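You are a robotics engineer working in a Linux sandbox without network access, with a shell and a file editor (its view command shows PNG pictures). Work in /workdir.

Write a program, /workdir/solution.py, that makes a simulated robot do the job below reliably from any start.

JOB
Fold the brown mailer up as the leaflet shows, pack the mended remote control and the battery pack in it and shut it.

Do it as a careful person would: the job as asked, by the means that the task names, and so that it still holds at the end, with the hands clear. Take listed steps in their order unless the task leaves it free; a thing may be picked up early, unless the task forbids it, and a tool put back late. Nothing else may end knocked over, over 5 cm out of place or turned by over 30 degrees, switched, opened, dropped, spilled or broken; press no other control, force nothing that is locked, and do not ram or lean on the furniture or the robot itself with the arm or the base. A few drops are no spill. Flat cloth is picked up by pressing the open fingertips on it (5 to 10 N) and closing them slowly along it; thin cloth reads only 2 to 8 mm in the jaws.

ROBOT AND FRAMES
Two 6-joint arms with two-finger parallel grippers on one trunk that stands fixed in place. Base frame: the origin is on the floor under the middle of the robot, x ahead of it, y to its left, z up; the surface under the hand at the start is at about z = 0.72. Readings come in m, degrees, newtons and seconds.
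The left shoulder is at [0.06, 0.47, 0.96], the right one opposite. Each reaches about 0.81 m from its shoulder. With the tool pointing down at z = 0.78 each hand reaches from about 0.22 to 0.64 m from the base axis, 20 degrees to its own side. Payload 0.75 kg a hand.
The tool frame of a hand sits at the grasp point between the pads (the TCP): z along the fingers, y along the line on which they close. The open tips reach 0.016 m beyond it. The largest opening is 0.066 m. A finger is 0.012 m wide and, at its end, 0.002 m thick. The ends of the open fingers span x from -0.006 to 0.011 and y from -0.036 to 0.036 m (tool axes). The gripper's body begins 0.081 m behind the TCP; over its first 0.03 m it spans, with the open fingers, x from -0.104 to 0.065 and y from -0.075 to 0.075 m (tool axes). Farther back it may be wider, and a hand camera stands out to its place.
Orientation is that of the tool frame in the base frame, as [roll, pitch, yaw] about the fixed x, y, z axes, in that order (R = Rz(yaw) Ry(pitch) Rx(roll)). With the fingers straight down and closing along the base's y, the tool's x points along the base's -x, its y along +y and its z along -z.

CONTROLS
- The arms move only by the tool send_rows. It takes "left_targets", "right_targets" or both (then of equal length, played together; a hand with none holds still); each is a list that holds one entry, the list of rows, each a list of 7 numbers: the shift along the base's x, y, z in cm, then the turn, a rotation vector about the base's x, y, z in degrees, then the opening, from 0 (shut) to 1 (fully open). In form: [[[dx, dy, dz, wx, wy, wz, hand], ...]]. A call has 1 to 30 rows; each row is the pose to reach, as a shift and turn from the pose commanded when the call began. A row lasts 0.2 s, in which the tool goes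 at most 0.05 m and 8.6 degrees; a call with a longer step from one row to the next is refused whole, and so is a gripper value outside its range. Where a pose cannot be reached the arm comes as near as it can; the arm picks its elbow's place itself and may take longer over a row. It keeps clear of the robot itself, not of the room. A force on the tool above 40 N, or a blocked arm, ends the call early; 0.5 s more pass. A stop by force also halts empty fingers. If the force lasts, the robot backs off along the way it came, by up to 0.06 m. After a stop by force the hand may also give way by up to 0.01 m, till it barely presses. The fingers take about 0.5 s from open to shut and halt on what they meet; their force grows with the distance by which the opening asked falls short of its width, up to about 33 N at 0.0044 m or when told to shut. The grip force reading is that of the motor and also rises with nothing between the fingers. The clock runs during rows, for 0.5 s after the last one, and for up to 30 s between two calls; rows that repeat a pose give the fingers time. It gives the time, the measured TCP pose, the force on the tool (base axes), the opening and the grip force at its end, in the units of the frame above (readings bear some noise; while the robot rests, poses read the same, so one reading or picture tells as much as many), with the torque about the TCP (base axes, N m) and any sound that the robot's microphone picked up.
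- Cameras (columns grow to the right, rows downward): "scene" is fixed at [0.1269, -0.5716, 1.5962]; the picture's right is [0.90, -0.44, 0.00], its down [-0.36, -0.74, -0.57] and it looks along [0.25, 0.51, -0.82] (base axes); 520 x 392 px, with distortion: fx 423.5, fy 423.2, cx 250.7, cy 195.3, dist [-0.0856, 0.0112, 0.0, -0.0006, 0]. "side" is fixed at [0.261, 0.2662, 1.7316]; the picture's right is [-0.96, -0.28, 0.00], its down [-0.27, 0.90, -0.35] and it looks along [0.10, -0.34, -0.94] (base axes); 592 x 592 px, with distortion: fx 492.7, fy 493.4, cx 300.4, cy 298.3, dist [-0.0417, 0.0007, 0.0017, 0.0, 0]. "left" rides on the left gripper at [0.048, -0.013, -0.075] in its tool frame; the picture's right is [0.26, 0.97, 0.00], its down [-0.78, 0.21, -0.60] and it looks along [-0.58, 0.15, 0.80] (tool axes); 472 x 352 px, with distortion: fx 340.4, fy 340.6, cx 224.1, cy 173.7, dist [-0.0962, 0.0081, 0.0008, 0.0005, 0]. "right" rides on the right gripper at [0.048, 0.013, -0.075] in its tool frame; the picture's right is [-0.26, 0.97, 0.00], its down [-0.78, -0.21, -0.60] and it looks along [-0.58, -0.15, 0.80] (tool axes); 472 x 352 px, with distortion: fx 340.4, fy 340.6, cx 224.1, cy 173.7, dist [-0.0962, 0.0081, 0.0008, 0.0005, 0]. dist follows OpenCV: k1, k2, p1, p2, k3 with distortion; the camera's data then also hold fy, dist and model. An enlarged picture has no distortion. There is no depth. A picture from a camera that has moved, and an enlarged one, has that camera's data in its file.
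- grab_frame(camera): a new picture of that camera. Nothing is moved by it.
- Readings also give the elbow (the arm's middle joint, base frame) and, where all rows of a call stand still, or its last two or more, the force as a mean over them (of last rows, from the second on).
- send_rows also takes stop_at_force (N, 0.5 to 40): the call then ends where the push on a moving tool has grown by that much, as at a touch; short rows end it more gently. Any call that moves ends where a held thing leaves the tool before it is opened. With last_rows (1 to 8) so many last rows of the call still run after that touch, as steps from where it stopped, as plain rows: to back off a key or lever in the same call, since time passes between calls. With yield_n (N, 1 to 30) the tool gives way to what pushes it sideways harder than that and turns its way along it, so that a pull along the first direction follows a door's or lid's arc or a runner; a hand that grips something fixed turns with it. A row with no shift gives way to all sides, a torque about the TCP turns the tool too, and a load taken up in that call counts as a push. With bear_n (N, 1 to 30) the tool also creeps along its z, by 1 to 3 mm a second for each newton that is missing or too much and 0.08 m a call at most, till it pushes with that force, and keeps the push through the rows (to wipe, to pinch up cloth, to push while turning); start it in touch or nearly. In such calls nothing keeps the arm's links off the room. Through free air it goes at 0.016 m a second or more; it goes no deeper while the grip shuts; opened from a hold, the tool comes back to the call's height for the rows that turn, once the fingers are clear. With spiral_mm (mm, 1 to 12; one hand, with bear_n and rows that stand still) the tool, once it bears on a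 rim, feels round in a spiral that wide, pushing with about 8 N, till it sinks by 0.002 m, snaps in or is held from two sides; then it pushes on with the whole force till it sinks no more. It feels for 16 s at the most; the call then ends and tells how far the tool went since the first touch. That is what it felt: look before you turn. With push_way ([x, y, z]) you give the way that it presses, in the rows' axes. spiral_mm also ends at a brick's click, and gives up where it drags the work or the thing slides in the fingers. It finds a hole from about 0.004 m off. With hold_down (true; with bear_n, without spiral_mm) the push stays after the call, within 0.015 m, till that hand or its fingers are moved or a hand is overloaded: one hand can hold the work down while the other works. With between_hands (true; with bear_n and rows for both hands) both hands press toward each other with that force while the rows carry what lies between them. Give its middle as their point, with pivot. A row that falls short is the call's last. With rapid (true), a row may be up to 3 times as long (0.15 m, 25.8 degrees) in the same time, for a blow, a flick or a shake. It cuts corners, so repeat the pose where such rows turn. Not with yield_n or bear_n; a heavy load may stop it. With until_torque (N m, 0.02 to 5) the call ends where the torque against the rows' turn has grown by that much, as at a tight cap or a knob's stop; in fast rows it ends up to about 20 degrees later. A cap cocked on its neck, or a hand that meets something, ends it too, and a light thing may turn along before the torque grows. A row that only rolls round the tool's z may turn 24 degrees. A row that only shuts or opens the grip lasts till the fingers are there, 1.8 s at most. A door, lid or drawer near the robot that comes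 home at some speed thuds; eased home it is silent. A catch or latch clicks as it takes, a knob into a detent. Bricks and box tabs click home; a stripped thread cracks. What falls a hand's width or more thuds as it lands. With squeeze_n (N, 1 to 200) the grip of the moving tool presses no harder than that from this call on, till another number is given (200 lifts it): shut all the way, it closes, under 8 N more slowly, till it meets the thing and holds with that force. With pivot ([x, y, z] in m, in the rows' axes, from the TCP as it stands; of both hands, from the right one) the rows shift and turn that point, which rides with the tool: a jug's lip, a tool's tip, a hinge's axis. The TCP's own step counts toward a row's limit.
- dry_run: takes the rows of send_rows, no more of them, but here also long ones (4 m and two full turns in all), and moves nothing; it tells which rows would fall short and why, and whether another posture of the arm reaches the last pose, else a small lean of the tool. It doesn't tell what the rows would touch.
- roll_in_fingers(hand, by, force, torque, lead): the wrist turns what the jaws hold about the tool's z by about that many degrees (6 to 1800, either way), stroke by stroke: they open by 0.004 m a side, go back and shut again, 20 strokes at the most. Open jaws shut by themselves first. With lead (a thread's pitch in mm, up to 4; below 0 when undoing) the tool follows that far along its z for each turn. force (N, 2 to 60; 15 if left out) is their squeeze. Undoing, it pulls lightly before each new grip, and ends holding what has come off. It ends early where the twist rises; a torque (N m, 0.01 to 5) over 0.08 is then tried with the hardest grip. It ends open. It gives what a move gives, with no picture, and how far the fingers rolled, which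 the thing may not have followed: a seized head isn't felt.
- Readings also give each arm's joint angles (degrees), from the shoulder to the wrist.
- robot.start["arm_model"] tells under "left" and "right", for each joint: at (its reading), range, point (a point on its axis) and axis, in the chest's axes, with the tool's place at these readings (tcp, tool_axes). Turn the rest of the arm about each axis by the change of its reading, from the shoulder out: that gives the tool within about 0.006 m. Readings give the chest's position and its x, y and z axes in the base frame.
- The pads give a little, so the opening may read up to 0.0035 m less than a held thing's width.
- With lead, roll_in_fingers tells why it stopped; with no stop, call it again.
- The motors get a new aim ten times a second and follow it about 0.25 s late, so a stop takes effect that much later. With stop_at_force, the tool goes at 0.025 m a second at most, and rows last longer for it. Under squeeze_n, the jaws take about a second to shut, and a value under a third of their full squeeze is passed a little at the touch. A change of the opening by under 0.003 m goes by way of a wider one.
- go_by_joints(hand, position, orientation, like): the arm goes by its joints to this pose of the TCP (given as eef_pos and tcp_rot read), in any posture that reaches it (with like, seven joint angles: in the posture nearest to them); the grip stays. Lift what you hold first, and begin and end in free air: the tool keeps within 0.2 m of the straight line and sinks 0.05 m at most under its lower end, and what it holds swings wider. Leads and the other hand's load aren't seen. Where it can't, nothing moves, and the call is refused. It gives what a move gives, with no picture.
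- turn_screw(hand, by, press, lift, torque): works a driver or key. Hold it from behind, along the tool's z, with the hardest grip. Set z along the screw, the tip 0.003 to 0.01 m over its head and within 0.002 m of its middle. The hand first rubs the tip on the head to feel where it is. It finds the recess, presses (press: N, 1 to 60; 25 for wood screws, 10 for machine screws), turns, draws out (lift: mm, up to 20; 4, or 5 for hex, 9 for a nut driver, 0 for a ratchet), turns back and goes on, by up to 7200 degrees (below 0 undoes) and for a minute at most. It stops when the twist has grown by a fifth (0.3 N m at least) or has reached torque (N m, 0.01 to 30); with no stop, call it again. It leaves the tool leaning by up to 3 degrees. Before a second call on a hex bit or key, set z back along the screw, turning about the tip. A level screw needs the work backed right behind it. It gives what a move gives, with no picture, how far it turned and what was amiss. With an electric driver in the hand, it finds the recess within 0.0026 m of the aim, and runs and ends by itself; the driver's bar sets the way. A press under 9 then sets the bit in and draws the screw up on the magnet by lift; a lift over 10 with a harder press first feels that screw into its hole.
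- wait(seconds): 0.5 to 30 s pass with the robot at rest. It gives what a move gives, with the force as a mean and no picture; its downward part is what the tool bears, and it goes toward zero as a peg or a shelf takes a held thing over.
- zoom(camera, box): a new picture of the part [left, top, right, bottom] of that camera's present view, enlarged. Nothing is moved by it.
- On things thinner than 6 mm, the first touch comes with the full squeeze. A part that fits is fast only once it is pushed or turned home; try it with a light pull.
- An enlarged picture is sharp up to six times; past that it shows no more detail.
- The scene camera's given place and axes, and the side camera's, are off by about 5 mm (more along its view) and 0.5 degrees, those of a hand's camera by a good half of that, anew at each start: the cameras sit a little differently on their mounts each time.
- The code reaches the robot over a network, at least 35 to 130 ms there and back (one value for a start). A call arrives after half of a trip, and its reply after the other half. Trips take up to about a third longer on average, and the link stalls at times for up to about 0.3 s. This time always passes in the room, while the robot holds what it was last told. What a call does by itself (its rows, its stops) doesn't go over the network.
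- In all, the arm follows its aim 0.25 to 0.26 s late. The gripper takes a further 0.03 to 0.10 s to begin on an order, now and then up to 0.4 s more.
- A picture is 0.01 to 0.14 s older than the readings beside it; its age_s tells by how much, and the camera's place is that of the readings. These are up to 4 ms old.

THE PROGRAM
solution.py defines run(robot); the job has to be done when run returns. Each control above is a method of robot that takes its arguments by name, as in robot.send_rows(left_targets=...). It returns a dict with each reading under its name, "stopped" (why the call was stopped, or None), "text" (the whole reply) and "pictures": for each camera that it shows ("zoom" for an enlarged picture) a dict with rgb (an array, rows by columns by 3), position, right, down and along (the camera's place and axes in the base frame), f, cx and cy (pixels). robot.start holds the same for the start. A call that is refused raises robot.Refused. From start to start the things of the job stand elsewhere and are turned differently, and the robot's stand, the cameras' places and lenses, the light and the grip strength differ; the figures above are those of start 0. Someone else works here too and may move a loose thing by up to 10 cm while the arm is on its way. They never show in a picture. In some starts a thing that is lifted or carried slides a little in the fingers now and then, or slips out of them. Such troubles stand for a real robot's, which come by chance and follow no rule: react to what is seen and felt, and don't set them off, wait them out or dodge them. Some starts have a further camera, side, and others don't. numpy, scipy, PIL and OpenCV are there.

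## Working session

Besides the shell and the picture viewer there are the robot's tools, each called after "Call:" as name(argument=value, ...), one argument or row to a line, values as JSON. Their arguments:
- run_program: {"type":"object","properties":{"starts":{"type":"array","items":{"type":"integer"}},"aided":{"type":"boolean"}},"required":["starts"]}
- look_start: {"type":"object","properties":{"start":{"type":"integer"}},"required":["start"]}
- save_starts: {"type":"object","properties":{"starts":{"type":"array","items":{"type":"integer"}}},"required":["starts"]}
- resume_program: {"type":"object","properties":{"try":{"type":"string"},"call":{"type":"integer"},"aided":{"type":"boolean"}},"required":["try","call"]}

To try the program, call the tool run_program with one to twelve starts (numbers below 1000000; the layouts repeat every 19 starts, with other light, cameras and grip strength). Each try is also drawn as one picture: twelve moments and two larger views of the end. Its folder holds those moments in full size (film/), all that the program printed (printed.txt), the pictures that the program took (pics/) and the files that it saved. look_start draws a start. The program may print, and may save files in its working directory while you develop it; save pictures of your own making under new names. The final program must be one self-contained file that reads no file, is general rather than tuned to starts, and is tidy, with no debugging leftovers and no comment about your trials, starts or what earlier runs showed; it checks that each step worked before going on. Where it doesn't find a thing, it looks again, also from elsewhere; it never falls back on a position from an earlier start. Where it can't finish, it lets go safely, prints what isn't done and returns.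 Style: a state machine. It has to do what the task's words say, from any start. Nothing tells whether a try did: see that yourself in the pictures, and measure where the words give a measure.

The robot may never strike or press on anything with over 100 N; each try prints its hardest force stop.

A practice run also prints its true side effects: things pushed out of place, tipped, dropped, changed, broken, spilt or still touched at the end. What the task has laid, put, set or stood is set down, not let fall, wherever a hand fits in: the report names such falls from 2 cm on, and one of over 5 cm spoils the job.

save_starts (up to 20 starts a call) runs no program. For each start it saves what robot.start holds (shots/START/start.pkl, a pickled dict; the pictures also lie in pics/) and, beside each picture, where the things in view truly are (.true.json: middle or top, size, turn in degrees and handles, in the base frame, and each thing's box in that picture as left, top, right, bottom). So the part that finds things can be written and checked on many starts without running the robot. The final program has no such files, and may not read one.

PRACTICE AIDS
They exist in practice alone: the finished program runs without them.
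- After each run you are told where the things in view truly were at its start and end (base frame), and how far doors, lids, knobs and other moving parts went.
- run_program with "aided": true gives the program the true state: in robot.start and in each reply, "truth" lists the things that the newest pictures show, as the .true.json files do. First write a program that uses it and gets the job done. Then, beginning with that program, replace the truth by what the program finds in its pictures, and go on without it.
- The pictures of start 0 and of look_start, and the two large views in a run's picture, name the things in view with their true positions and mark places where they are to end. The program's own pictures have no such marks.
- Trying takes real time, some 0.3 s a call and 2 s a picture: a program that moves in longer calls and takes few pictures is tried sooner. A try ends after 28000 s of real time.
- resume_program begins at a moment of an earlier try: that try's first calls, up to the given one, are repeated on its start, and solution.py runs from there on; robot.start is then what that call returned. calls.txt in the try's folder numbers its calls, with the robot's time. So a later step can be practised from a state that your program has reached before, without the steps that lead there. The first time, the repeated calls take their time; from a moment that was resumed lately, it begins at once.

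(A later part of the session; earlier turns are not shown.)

```bash
cd /workdir && ls && cat src/a_base.py
```

```text
dev
pics
runs
shots
solution.py
src
start0
view
import re

import numpy as np
import cv2
from scipy.spatial.transform import Rotation

TABLE = 0.72
HANDS = ("left", "right")
X, Y, Z = np.eye(3)


class Trouble(Exception):
    """A step did not work out."""


# ---------------------------------------------------------------- geometry

def unit(v):
    v = np.asarray(v, float)
    return v / np.linalg.norm(v)


def spin(vector):
    """Rotation matrix of a rotation vector in radians."""
    return cv2.Rodrigues(np.asarray(vector, float))[0]


def turn(axis, degrees):
    return spin(np.asarray(axis, float) * np.radians(degrees))


def log_turn(R):
    return Rotation.from_matrix(R).as_rotvec()


def tool_axes(along, closing):
    """Tool frame with the fingers along one direction, closing along another."""
    z = unit(along)
    y = unit(closing - z * np.dot(closing, z))
    return np.column_stack([np.cross(y, z), y, z])


def rot_z(a):
    c, s = np.cos(a), np.sin(a)
    return np.array([[c, -s, 0], [s, c, 0], [0, 0, 1.0]])


def rot_y(a):
    c, s = np.cos(a), np.sin(a)
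    return np.array([[c, 0, s], [0, 1.0, 0], [-s, 0, c]])


def wrap(a):
    return (a + np.pi) % (2 * np.pi) - np.pi


DOWN = tool_axes(-Z, Y)


# ---------------------------------------------------------------- the arms

UPPER_ARM = np.array([0.05955, 0.0, 0.3])
FOREARM, HAND_LENGTH = 0.3, 0.1997
TIP = np.array([0.0025, 0.0, 0.016])        # middle of the fingertips, from the TCP
FULL_OPENING = 0.066
JOINT_LOW = np.radians([-175, -104, 2, -175, -105, -175])
JOINT_HIGH = np.radians([175, 70, 178, 175, 126, 175])
STIFFNESS = np.array([80.0, 280.0, 160.0, 25.0, 60.0, 10.0])        # N m per radian
SAG = np.radians([0, 0.125, 0.115, 0.85, 0.5, 0])                    # per N m of weight
SLACK = np.radians([0.28, 0.17, 0.42, 0.17, 0.15, 0.35])             # friction band
SLACK_PER_LOAD = np.radians([0, 0.062, 0, 0, 0, 0])


class Arm:
    """One arm: its kinematics, their calibration and its friction."""

    def __init__(self, name, reply):
        self.name = name
        self.side = 1 if name == "left" else -1
        self.signs = np.array([-1, 1, 1, -1, 1, -1]) if name == "left" else np.ones(6)
        self.shoulder = np.array([0.06, 0.47 * self.side, 0.96])
        self.offsets, self.stand, self.mount = np.zeros((3, 6))
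        self.leaning = np.zeros(6)      # which way each joint last moved
        self.trim = np.zeros(6)         # correction learnt from the readings
        self.push = np.zeros(3)
        self.grip = 1.0
        self.lost = True                # the commanded pose is known only roughly
        self.read(reply)
        self.goal = self.q.copy()
        self.aim = self.chain(self.q)[:2]

    def read(self, reply):
        name = self.name
        rough = np.radians(reply[name + "_joint angles"])[[0, 1, 3, 4, 5, 6]] * self.signs
        self.tcp = np.array(reply[name + "_eef_pos"], float)
        self.axes = Rotation.from_euler("xyz", reply[name + "_tcp_rot"], degrees=True).as_matrix()
        fine = self.solve(self.tcp, self.axes, rough)
        self.q = fine if fine is not None and np.abs(fine - rough).max() < 0.02 else rough
        self.opening = reply[name + "_opening"]
        self.force = np.array(reply[name + "_wrist_force"], float)

    def chain(self, q):
        """TCP, tool axes, and a point and the axis of each joint."""
        waist = rot_z(q[0])
        upper = waist @ rot_y(q[1])
        fore = upper @ rot_y(q[2])
        rolled = fore @ rot_z(q[3])
        R = rolled @ rot_y(q[4]) @ rot_z(q[5])
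        elbow = self.shoulder + upper @ UPPER_ARM
        wrist = elbow + fore[:, 2] * FOREARM
        points = np.array([self.shoulder, self.shoulder, elbow, wrist, wrist, wrist])
        axes = np.array([Z, waist[:, 1], waist[:, 1], fore[:, 2], rolled[:, 1], R[:, 2]])
        return wrist + R[:, 2] * HAND_LENGTH, R, points, axes

    def solve(self, tcp, R, near=None):
        """Joint angles for a TCP pose, or None where it is out of reach."""
        w = tcp - R[:, 2] * HAND_LENGTH - self.shoulder
        upper, kink = np.linalg.norm(UPPER_ARM), np.arctan2(UPPER_ARM[0], UPPER_ARM[2])
        c = (w @ w - upper ** 2 - FOREARM ** 2) / (2 * upper * FOREARM)
        if abs(c) > 1:
            return None
        bend = np.arccos(c)
        lift = np.arctan2(np.hypot(w[0], w[1]), w[2]) - np.arctan2(FOREARM * np.sin(bend), upper + FOREARM * c)
        waist = np.arctan2(w[1], w[0])
        M = (rot_z(waist) @ rot_y(lift + bend)).T @ R
        q = np.array([waist, lift - kink, bend + kink, np.arctan2(M[1, 2], M[0, 2]),
                      np.arccos(np.clip(M[2, 2], -1, 1)), np.arctan2(M[2, 1], -M[2, 0])])
        if near is not None:
            other = np.r_[q[:3], wrap(q[3] + np.pi), -q[4], wrap(q[5] + np.pi)]
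            if np.abs(other - near).sum() < np.abs(q - near).sum():
                return other
        return q

    def pose(self, q=None):
        """True place of the fingertips and true tool axes."""
        tcp, R = self.chain((self.q if q is None else q) + self.offsets)[:2]
        tilt = spin(self.stand[3:])
        return self.shoulder + self.stand[:3] + tilt @ (tcp + R @ TIP - self.shoulder), tilt @ R

    def joints_for(self, tip, R):
        """Readings at which the fingertips truly have this pose, or None."""
        tilt = spin(self.stand[3:]).T
        q = self.solve(self.shoulder + tilt @ (tip - R @ TIP - self.shoulder - self.stand[:3]), tilt @ R)
        return None if q is None else q - self.offsets

    def room(self, tip, R):
        """Degrees left to the nearest joint limit or to the stretched wrist."""
        q = self.joints_for(tip, R)
        if q is None:
            return -90.0
        return np.degrees(min((q - JOINT_LOW).min(), (JOINT_HIGH - q).min(), q[4] - 0.1, q[2] - 0.35))

    def weight(self, q):
        """Torque of the arm's own weight on each joint."""
        _, R, points, axes = self.chain(q)
        elbow, wrist = points[2], points[3]
        torque = np.zeros(6)
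        for mass, centre, n in ((0.97, 0.3 * self.shoulder + 0.7 * elbow, 2), (0.85, 0.6 * elbow + 0.4 * wrist, 3),
                                (0.45, 0.25 * elbow + 0.75 * wrist, 4), (0.72, wrist + R @ [-0.01, 0, 0.1], 6)):
            arm = centre - points[:n]
            torque[:n] += 9.81 * mass * (arm[:, 0] * axes[:n, 1] - arm[:, 1] * axes[:n, 0])
        return torque

    def jacobian(self, q):
        tcp, R, points, axes = self.chain(q)
        return np.cross(axes, tcp + R @ TIP - points).T

    def command(self, q, push):
        """TCP pose to ask for, so that the arm comes to rest at q and pushes with this force."""
        load, effort = self.weight(q), self.jacobian(q).T @ push
        self.leaning = np.clip(self.leaning + (q - self.goal) / np.radians(0.15), -1, 1)
        self.goal, self.push = q, push
        self.slack = SLACK + SLACK_PER_LOAD * np.abs(load - effort)
        return self.chain(q - SAG * load + self.slack * self.leaning + self.trim + effort / STIFFNESS)[:2]

    def miss(self):
        """Where the fingertips are, from where they were to go."""
        return self.pose()[0] - self.pose(self.goal)[0]

    def correct(self):
        """Trim the command by what the joints fell short."""
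        short = self.goal - self.q
        wrong = np.abs(short) > np.radians([0.07, 0.07, 0.08, 0.25, 0.2, 0.5])
        back = wrong & (short * self.leaning < 0)
        self.leaning = np.where(back, np.sign(short), self.leaning)
        self.trim += np.where(wrong, short, 0) - 0.6 * back * self.slack * np.sign(short)
        self.trim = np.clip(self.trim, -0.025, 0.025)


class Way:
    """Rows for one hand, built piece by piece from where it was last sent."""

    def __init__(self, arm):
        self.arm = arm
        self.q, self.grip, self.push = arm.goal, arm.grip, arm.push
        self.tip, self.R = arm.pose(arm.goal)
        self.rows = []

    def add(self, q):
        if q is None or (q < JOINT_LOW).any() or (q > JOINT_HIGH).any() or np.abs(q - self.q).max() > 1.0:
            raise Trouble("the %s arm cannot reach there" % self.arm.name)
        (first, before), (last, after) = self.arm.chain(self.q)[:2], self.arm.chain(q)[:2]
        n = int(max(np.linalg.norm(last - first) / 0.09, np.linalg.norm(log_turn(after @ before.T)) / 0.33)) + 1
        self.rows += [(self.q + (q - self.q) * (k + 1) / n, self.grip, self.push) for k in range(n)]
        self.q = q

    def to(self, tip=None, R=None, grip=None, push=None, step=0.025, degrees=6.0):
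        """Go straight to a pose of the fingertips."""
        tip = self.tip if tip is None else np.asarray(tip, float)
        R = self.R if R is None else R
        start, end = self.push, self.push if push is None else np.asarray(push, float)
        self.grip = self.grip if grip is None else grip
        about = log_turn(R @ self.R.T)
        n = int(max(np.linalg.norm(tip - self.tip) / step, np.degrees(np.linalg.norm(about)) / degrees) + 0.999) or 1
        for s in np.arange(1, n + 1) / n:
            self.push = start + (end - start) * s
            self.add(self.arm.joints_for(self.tip + (tip - self.tip) * s, spin(about * s) @ self.R))
        self.tip, self.R = tip, R
        return self

    def by(self, shift, **more):
        return self.to(self.tip + shift, **more)

    def stay(self, rows=1):
        for _ in range(rows):
            self.add(self.q)
        return self

    def swing(self, tip, R, grip=None):
        """Go to a pose through free air, the fingertips straight, the wrist by its joints."""
        tip = np.asarray(tip, float)
        first, last = self.q, self.arm.joints_for(tip, R)
        if last is None:
            raise Trouble("the %s arm cannot reach there" % self.arm.name)
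        self.grip = self.grip if grip is None else grip
        n = int(max(np.linalg.norm(tip - self.tip) / 0.06, np.abs(last - first).max() / 0.24) + 2)
        for s in np.arange(1, n + 1) / n:
            s = 0.5 * s + 0.25 * (1 - np.cos(np.pi * s))
            q = first + (last - first) * s
            for _ in range(3):
                error = self.tip + (tip - self.tip) * s - self.arm.pose(q)[0]
                q[:3] += np.linalg.lstsq(self.arm.jacobian(q)[:, :3], error, rcond=1e-2)[0]
            self.add(q)
        self.tip, self.R = tip, R
        return self


class Body:
    """Both arms, and the calls that move them."""

    def __init__(self, robot):
        self.robot = robot
        self.arms = {name: Arm(name, robot.start) for name in HANDS}
        self.left, self.right = self.arms["left"], self.arms["right"]
        self.reply = robot.start
        self.clicks = 0

    def take(self, reply):
        self.reply = reply
        for arm in self.arms.values():
            arm.read(reply)
        self.clicks += reply["text"].lower().count("click")

    def steer(self, arm, tcp, R):
        """Command a pose outright, so that the commanded pose is known exactly afterwards."""
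        like = np.insert(np.degrees(arm.goal * arm.signs), 2, 0.0)
        self.take(self.robot.go_by_joints(hand=arm.name, position=tcp.tolist(), like=like.tolist(),
                                          orientation=Rotation.from_matrix(R).as_euler("xyz", degrees=True).tolist()))
        arm.aim, arm.lost = (tcp, R), False

    def place(self, arm, tip, R):
        """Go to a pose of the fingertips by the joints."""
        self.steer(arm, *arm.command(arm.joints_for(np.asarray(tip, float), R), np.zeros(3)))

    def send(self, ways, first, **options):
        """Send up to 30 rows in one call; tell how many of them ran."""
        targets, aims, long_rows = {}, {}, False
        for way in ways:
            arm, rows = way.arm, []
            before = arm.aim
            for q, grip, push in way.rows[first:first + 30]:
                tcp, R = arm.command(q, push)
                rows.append([*((tcp - arm.aim[0]) * 100), *np.degrees(log_turn(R @ arm.aim[1].T)), grip])
                long_rows |= np.linalg.norm(tcp - before[0]) > 0.049
                long_rows |= np.linalg.norm(log_turn(R @ before[1].T)) > 0.148
                before, arm.grip = (tcp, R), grip
            targets[arm.name + "_targets"] = [np.array(rows).tolist()]
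            aims[arm] = before
        if long_rows:
            targets["rapid"] = True
        self.take(self.robot.send_rows(**targets, **options))
        stop = self.reply["stopped"] or ""
        for arm, aim in aims.items():
            arm.aim = aim
        if not stop and "out of reach" not in self.reply["text"]:
            return len(rows)
        print("stopped:", stop or "out of reach")
        row = re.search(r"row (\d+)", stop)
        done = int(row.group(1)) if row else len(rows)
        harmless = "left the tool" in stop or not stop
        for way in ways:
            arm = way.arm
            q, arm.grip, push = way.rows[first + done - 1]
            self.steer(arm, *(arm.command(q, push) if harmless else arm.command(arm.q, np.zeros(3))))
        return done if harmless else 0

    def play(self, *ways, **options):
        """Send the rows of one or two hands; tell whether they ran to their end."""
        count, first = max(len(way.rows) for way in ways), 0
        for way in ways:
            way.stay(count - len(way.rows))
        while first < count:
            done = self.send(ways, first, **options)
            if not done:
                return False
            first += done
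        return True

    def settle(self, *arms, within=0.001, tries=3):
        """Bring hands that stand in free air closely to where they were sent."""
        for _ in range(tries):
            off = [arm for arm in arms if np.linalg.norm(arm.miss()) > within]
            if not off:
                return
            for arm in off:
                arm.correct()
            self.play(*[Way(arm).stay() for arm in off])

    def go(self, *ways, within=0.0015):
        """Play rows that end in free air, and settle there."""
        for way in ways:
            way.arm.trim *= 0.5
        if not self.play(*ways):
            raise Trouble("a hand met something on its way")
        self.settle(*[way.arm for way in ways], within=within)
```

```bash
cd /workdir && cat src/b_model.py src/c_move.py dev/x3.py dev/cal0.py dev/mk.py
```

```text
# ---------------------------------------------------------------- the mailer
# Millimetres in the mailer's frame: x to its right, y toward the lid, z up from the table.

CARD = 3.0
WALL_Y, EAR_X, SIDE_X, TOP_X, INNER_X, RIM_X = 59.0, 95.0, 98.2, 159.4, 166.1, 224.5
LID_Y, WING_X, FLAP_Y = 120.0, 87.0, 234.0


def mirrored(half):
    return half + [(-x, y) for x, y in half[::-1]]


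def mailer_panels():
    """Each panel's parent, a point of its crease, its outward direction and its outline when flat."""
    panels = {
        "base": (None, None, None, mirrored([(SIDE_X, -WALL_Y), (SIDE_X, WALL_Y)])),
        "front": ("base", (0, -WALL_Y), -Y, mirrored(
            [(0.1, -109.5), (5.5, -111), (9.2, -114.5), (10.6, -120), (EAR_X, -120), (EAR_X, -WALL_Y)])),
        "back": ("base", (0, WALL_Y), Y, mirrored([(EAR_X, WALL_Y), (EAR_X, LID_Y)])),
        "lid": ("back", (0, LID_Y), Y, mirrored([(87.5, LID_Y), (87.5, FLAP_Y)])),
        "flap": ("lid", (0, FLAP_Y), Y, mirrored(
            [(82.3, FLAP_Y), (82.3, 267), (80.5, 275), (76, 282), (69, 287), (61, 288.7)]))}
    ear = [(EAR_X, 61.8), (146, 61.8), (149.3, 65.5), (149.3, 102.3), (125, 115.7), (EAR_X, 118.3)]
    wing = [(87.5, 122.5), (95.5, 124), (104, 128), (113, 135), (121.5, 144.5), (130, 156.5), (138.8, 171),
            (138.8, 209.5), (87.5, 227.5)]
    inner = [(INNER_X, -56.3), (RIM_X, -53.3), (RIM_X, -42.5), (227.5, -40), (227.5, -22), (RIM_X, -19.5)]
    inner += [(x, -y) for x, y in inner[::-1]]
    outer = [(SIDE_X, -60.5), (TOP_X, -60.5), (TOP_X, 60.5), (SIDE_X, 60.5)]
    top = [(TOP_X, -56.5), (INNER_X, -56.5), (INNER_X, 56.5), (TOP_X, 56.5)]
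    for s in (1, -1):
        for name, parent, x, outline in (
                ("front ear", "front", EAR_X, [(x, -y) for x, y in ear[::-1]]), ("back ear", "back", EAR_X, ear),
                ("wing", "lid", WING_X, wing), ("outer", "base", SIDE_X, outer),
                ("top", ("outer", s), TOP_X, top), ("inner", ("top", s), INNER_X, inner)):
            panels[name, s] = (parent, (s * x, 0), s * X, [(s * u, v) for u, v in outline[::s]])
    return panels


PANELS = mailer_panels()


def panel_frames(angles):
    """For each panel, the turn and shift that take it from the flat blank to where it is."""
    frames = {"base": (np.eye(3), np.zeros(3))}
    for name, (parent, point, outward, _) in PANELS.items():
        if parent:
            R, t = frames[parent]
            bend, hinge = turn(np.cross(outward, Z), angles.get(name, 0.0)), np.array([*point, CARD / 2])
            frames[name] = (R @ bend, t + R @ (hinge - bend @ hinge))
    return frames


class Mailer:
    """Where the mailer lies and how far each of its creases is folded."""

    def __init__(self, x, y, yaw):
        self.put(x, y, yaw)
        self.angles = {}

    def put(self, x, y, yaw):
        self.origin, self.yaw, self.axes = np.array([x, y, TABLE]), yaw, turn(Z, yaw)

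    def at(self, point):
        return self.origin + np.asarray(point, float) @ self.axes.T / 1000

    def within(self, point):
        return (np.asarray(point, float) - self.origin) @ self.axes * 1000


def stance(bearing, elevation, roll):
    """Axes of the right hand in the mailer's frame.

    The wrist lies at that bearing (0 to the right, 90 toward the lid) and elevation from the fingertips.
    With roll 0 the large camera is on top, with roll 90 toward the lid.
    """
    return turn(Z, bearing) @ turn(Y, -elevation) @ turn(X, -roll) @ tool_axes(-X, -Y)


class Stroke(Way):
    """A way given in the mailer's frame for the right hand; the left hand takes its mirror image."""

    def __init__(self, arm, mailer):
        super().__init__(arm)
        self.mailer = mailer
        self.frame = mailer.axes @ np.diag([-arm.side, 1.0, 1.0])
        self.flip = np.diag([1.0, -arm.side, 1.0])

    def local(self, tip):
        return (tip - self.mailer.origin) @ self.frame * 1000

    def world(self, point, axes):
        tip = self.tip if point is None else self.mailer.origin + self.frame @ point / 1000
        return tip, self.R if axes is None else self.frame @ axes @ self.flip

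    def move(self, point=None, axes=None, push=None, step=25.0, **more):
        push = None if push is None else self.frame @ push
        return self.to(*self.world(point, axes), push=push, step=step / 1000, **more)

    def shift(self, by, **more):
        return self.move(self.local(self.tip) + by, **more)

    def fly(self, point, axes, grip=None):
        return self.swing(*self.world(point, axes), grip)

import pickle, time, base64
from PIL import Image
np.set_printoptions(precision=1,suppress=True,linewidth=170)
TN={'front':'front wall','back':'back wall','lid':'lid','flap':'tuck flap'}
for s_,n_ in ((1,'right'),(-1,'left')):
    for a_,b_ in (('front ear','front ear'),('back ear','back ear'),('wing','lid wing'),('outer','outer wall'),('top','wall top'),('inner','inner wall')): TN[a_,s_]=n_+' '+b_
def short(n): return n if isinstance(n,str) else ('R' if n[1]>0 else 'L')+''.join(w[0] for w in n[0].split())
class Dev:
    def __init__(s,body):
        s.b=body; s.r=body.robot; s.T={}; s.fresh=set(); s.upd(s.r.start); s.k=0; s.cams={}; s.calls=0
        for k,p in s.r.start.get('pictures',{}).items(): s.cams[k]={a:v for a,v in p.items() if a!='rgb'}; s.cams[k]['shape']=p['rgb'].shape[:2]
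        take=body.take
        def take2(reply):
            take(reply); s.upd(reply)
            for line in reply['text'].split('\n'):
                if any(w in line.lower() for w in ('click','thud','sound','crack','heard','short','reach')): print('   TEXT',line[:260])
        body.take=take2
    def upd(s,r):
        if r.get('truth'): s.fresh=set()
        for t in r.get('truth',[]) or []: n=t['name'].replace('brown mailer ',''); s.T[n]=t; s.fresh.add(n)
    def save(s,name,p):
        s.k+=1; name='v%02d_%s'%(s.k,name)
        Image.fromarray(p['rgb']).save(name+'.png')
        pickle.dump({'cam':{k:v for k,v in p.items() if k!='rgb'},'T':s.T,'fresh':s.fresh,'read':{k:v for k,v in s.b.reply.items() if k not in('pictures',)}},open(name+'.pkl','wb'))
    def grab(s,cam,name=''):
        r=s.r.grab_frame(camera=cam); s.upd(r); p=r['pictures'][cam]; s.save(name,p); return p
    def zoom(s,cam,P,half,name=''):
        c=s.cams[cam]
        d=np.array(P)-c['position']; z=d@c['along']
        x,y=d@c['right']/z,d@c['down']/z; k=1+c['dist'][0]*(x*x+y*y)
        u=c['cx']+c['f']*x*k; v=c['cy']+c['f']*y*k; w=half*c['f']/z
        H,W=c['shape']; hh=w*H/W
        r=s.r.zoom(camera=cam,box=[int(max(0,u-w)),int(max(0,v-hh)),int(min(W,u+w)),int(min(H,v+hh))]); s.upd(r); p=r['pictures']['zoom']
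        s.save(name,p); return p
    def ang(s): return {k:s.T[n]['now'] for k,n in TN.items() if n in s.T}
    def angles(s):
        m=s.T['brown mailer']
        return ' '.join(short(k)+('=' if TN[k] in s.fresh else '~')+'%.0f'%v for k,v in s.ang().items() if abs(v)>0.5)+' | %.1f %.1f %.1f z%.0f t%s'%(*np.array(s.pose())*[1000,1000,1],m['centre'][2]*1000-721,m['tilt'])
    def pose(s):
        F=panel_frames(s.ang()); A=[[0,0]]; B=[s.T['brown mailer']['centre'][:2]]
        for k,n in TN.items():
            if n not in s.fresh: continue
            par,pt,out,poly=PANELS[k]; q=par; ok=True
            while q!='base': ok&=TN[q] in s.fresh; q=PANELS[q][0]
            if not ok: continue
            p=np.array([*pt,1.5])
            if not isinstance(k,str) and k[0] not in('outer','top','inner'): continue
            R,t=F[k]; A.append((R@p+t)[:2]/1000); B.append(s.T[n]['pivot'][:2])
            P=np.array(poly); c=np.r_[(P.min(0)+P.max(0))/2,1.5]
            if k in('front','back','lid') or k[0] in('outer','top'): A.append((R@c+t)[:2]/1000); B.append(s.T[n]['centre'][:2])
        A=np.array(A);B=np.array(B); a=A-A.mean(0); b=B-B.mean(0); y0=np.radians(s.T['brown mailer']['yaw'])
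        yaw=np.arctan2((a[:,0]*b[:,1]-a[:,1]*b[:,0]).sum()+0.001*np.sin(y0),(a*b).sum()+0.001*np.cos(y0))
        o=B.mean(0)-rot_z(yaw)[:2,:2]@A.mean(0); return o[0],o[1],np.degrees(yaw)
    def st(s,arm,m,tag=''):
        F=m.axes@np.diag([-arm.side,1,1]); print(tag,arm.name[0],'tip',(arm.pose()[0]-m.origin)@F*1000,'miss',arm.miss()@F*1000,'F',arm.force@F,'op %.1f'%(arm.opening*1000),'|',s.angles())
    def mark(s,name,extra=None):
        s.b.take(s.r.wait(seconds=0.5))
        pickle.dump(dict(arms={h:a.__dict__ for h,a in s.b.arms.items()},T=s.T,cams=s.cams,extra=extra,clock=s.b.reply['clock']),open('mark_%s.pkl'%name,'wb')); print('MARK',name,s.b.reply['clock'])
def setup(robot):
    b=Body(robot); d=Dev(b); d.extra=None
    if STATE:
        S=pickle.loads(base64.b64decode(STATE))
        for h,a in b.arms.items(): a.lost=False; a.__dict__.update(S['arms'][h])
        d.T=dict(S['T'],**d.T); d.cams=S['cams']; d.extra=S['extra']
    return b,d
def tipzoom(d,arm,name=''):
    r=d.r.zoom(camera=arm.name,box=[60,120,400,300]); d.upd(r); d.save(name,r['pictures']['zoom'])
CAL0={'right': [[-0.00499, 0.00428, 0.00296, 0.00844, -0.01452, -0.00649], [-0.0027, 5e-05, 0.00134, 0.00377, -0.00235, -0.00055], [0.00165, 0.00043, 0.00041, -0.00617, -0.00014, -0.0004]], 'left': [[-0.02201, 0.0028, -0.00053, 0.07062, -0.01118, -0.09817], [-0.00062, -0.00262, 0.00064, 0.0058, -0.00218, -0.00245], [0.00237, 0.00062, -0.00347, -0.00318, 0.0014, -0.00251]]}
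def cal0(b):
    for h,a in b.arms.items(): a.offsets,a.stand,a.mount=map(np.array,CAL0[h])
import sys,glob,base64,pickle,re
# mk.py exp.py [run mark]
src=''.join(open(f).read() for f in sorted(glob.glob('/workdir/src/[a-y]_*.py')))
st=''
if len(sys.argv)>2:
    D=glob.glob('/workdir/runs/%03d_*'%int(sys.argv[2]))[0]; raw=open(D+'/mark_%s.pkl'%sys.argv[3],'rb').read(); st=base64.b64encode(raw).decode()
    t=pickle.loads(raw)['clock']; print(D.split('/')[-1],'clock',t,[l.strip()[:50] for l in open(D+'/calls.txt') if ' wait' in l and any(abs(float(x)-t)<0.7 for x in re.findall(r'\d+\.\d+',l)[:2])])
f=open("/workdir/solution.py","w"); f.write(src+'\nSTATE=%r\n'%st+open('/workdir/dev/x3.py').read()+open('/workdir/dev/cal0.py').read()+open('/workdir/dev/prim.py').read()+open(sys.argv[1]).read()); f.close()
import os; os.system('python3 /workdir/dev/dry.py')
```

```bash
cd /workdir && wc dev/prim.py
```

```text
  532  1571 39540 dev/prim.py
```

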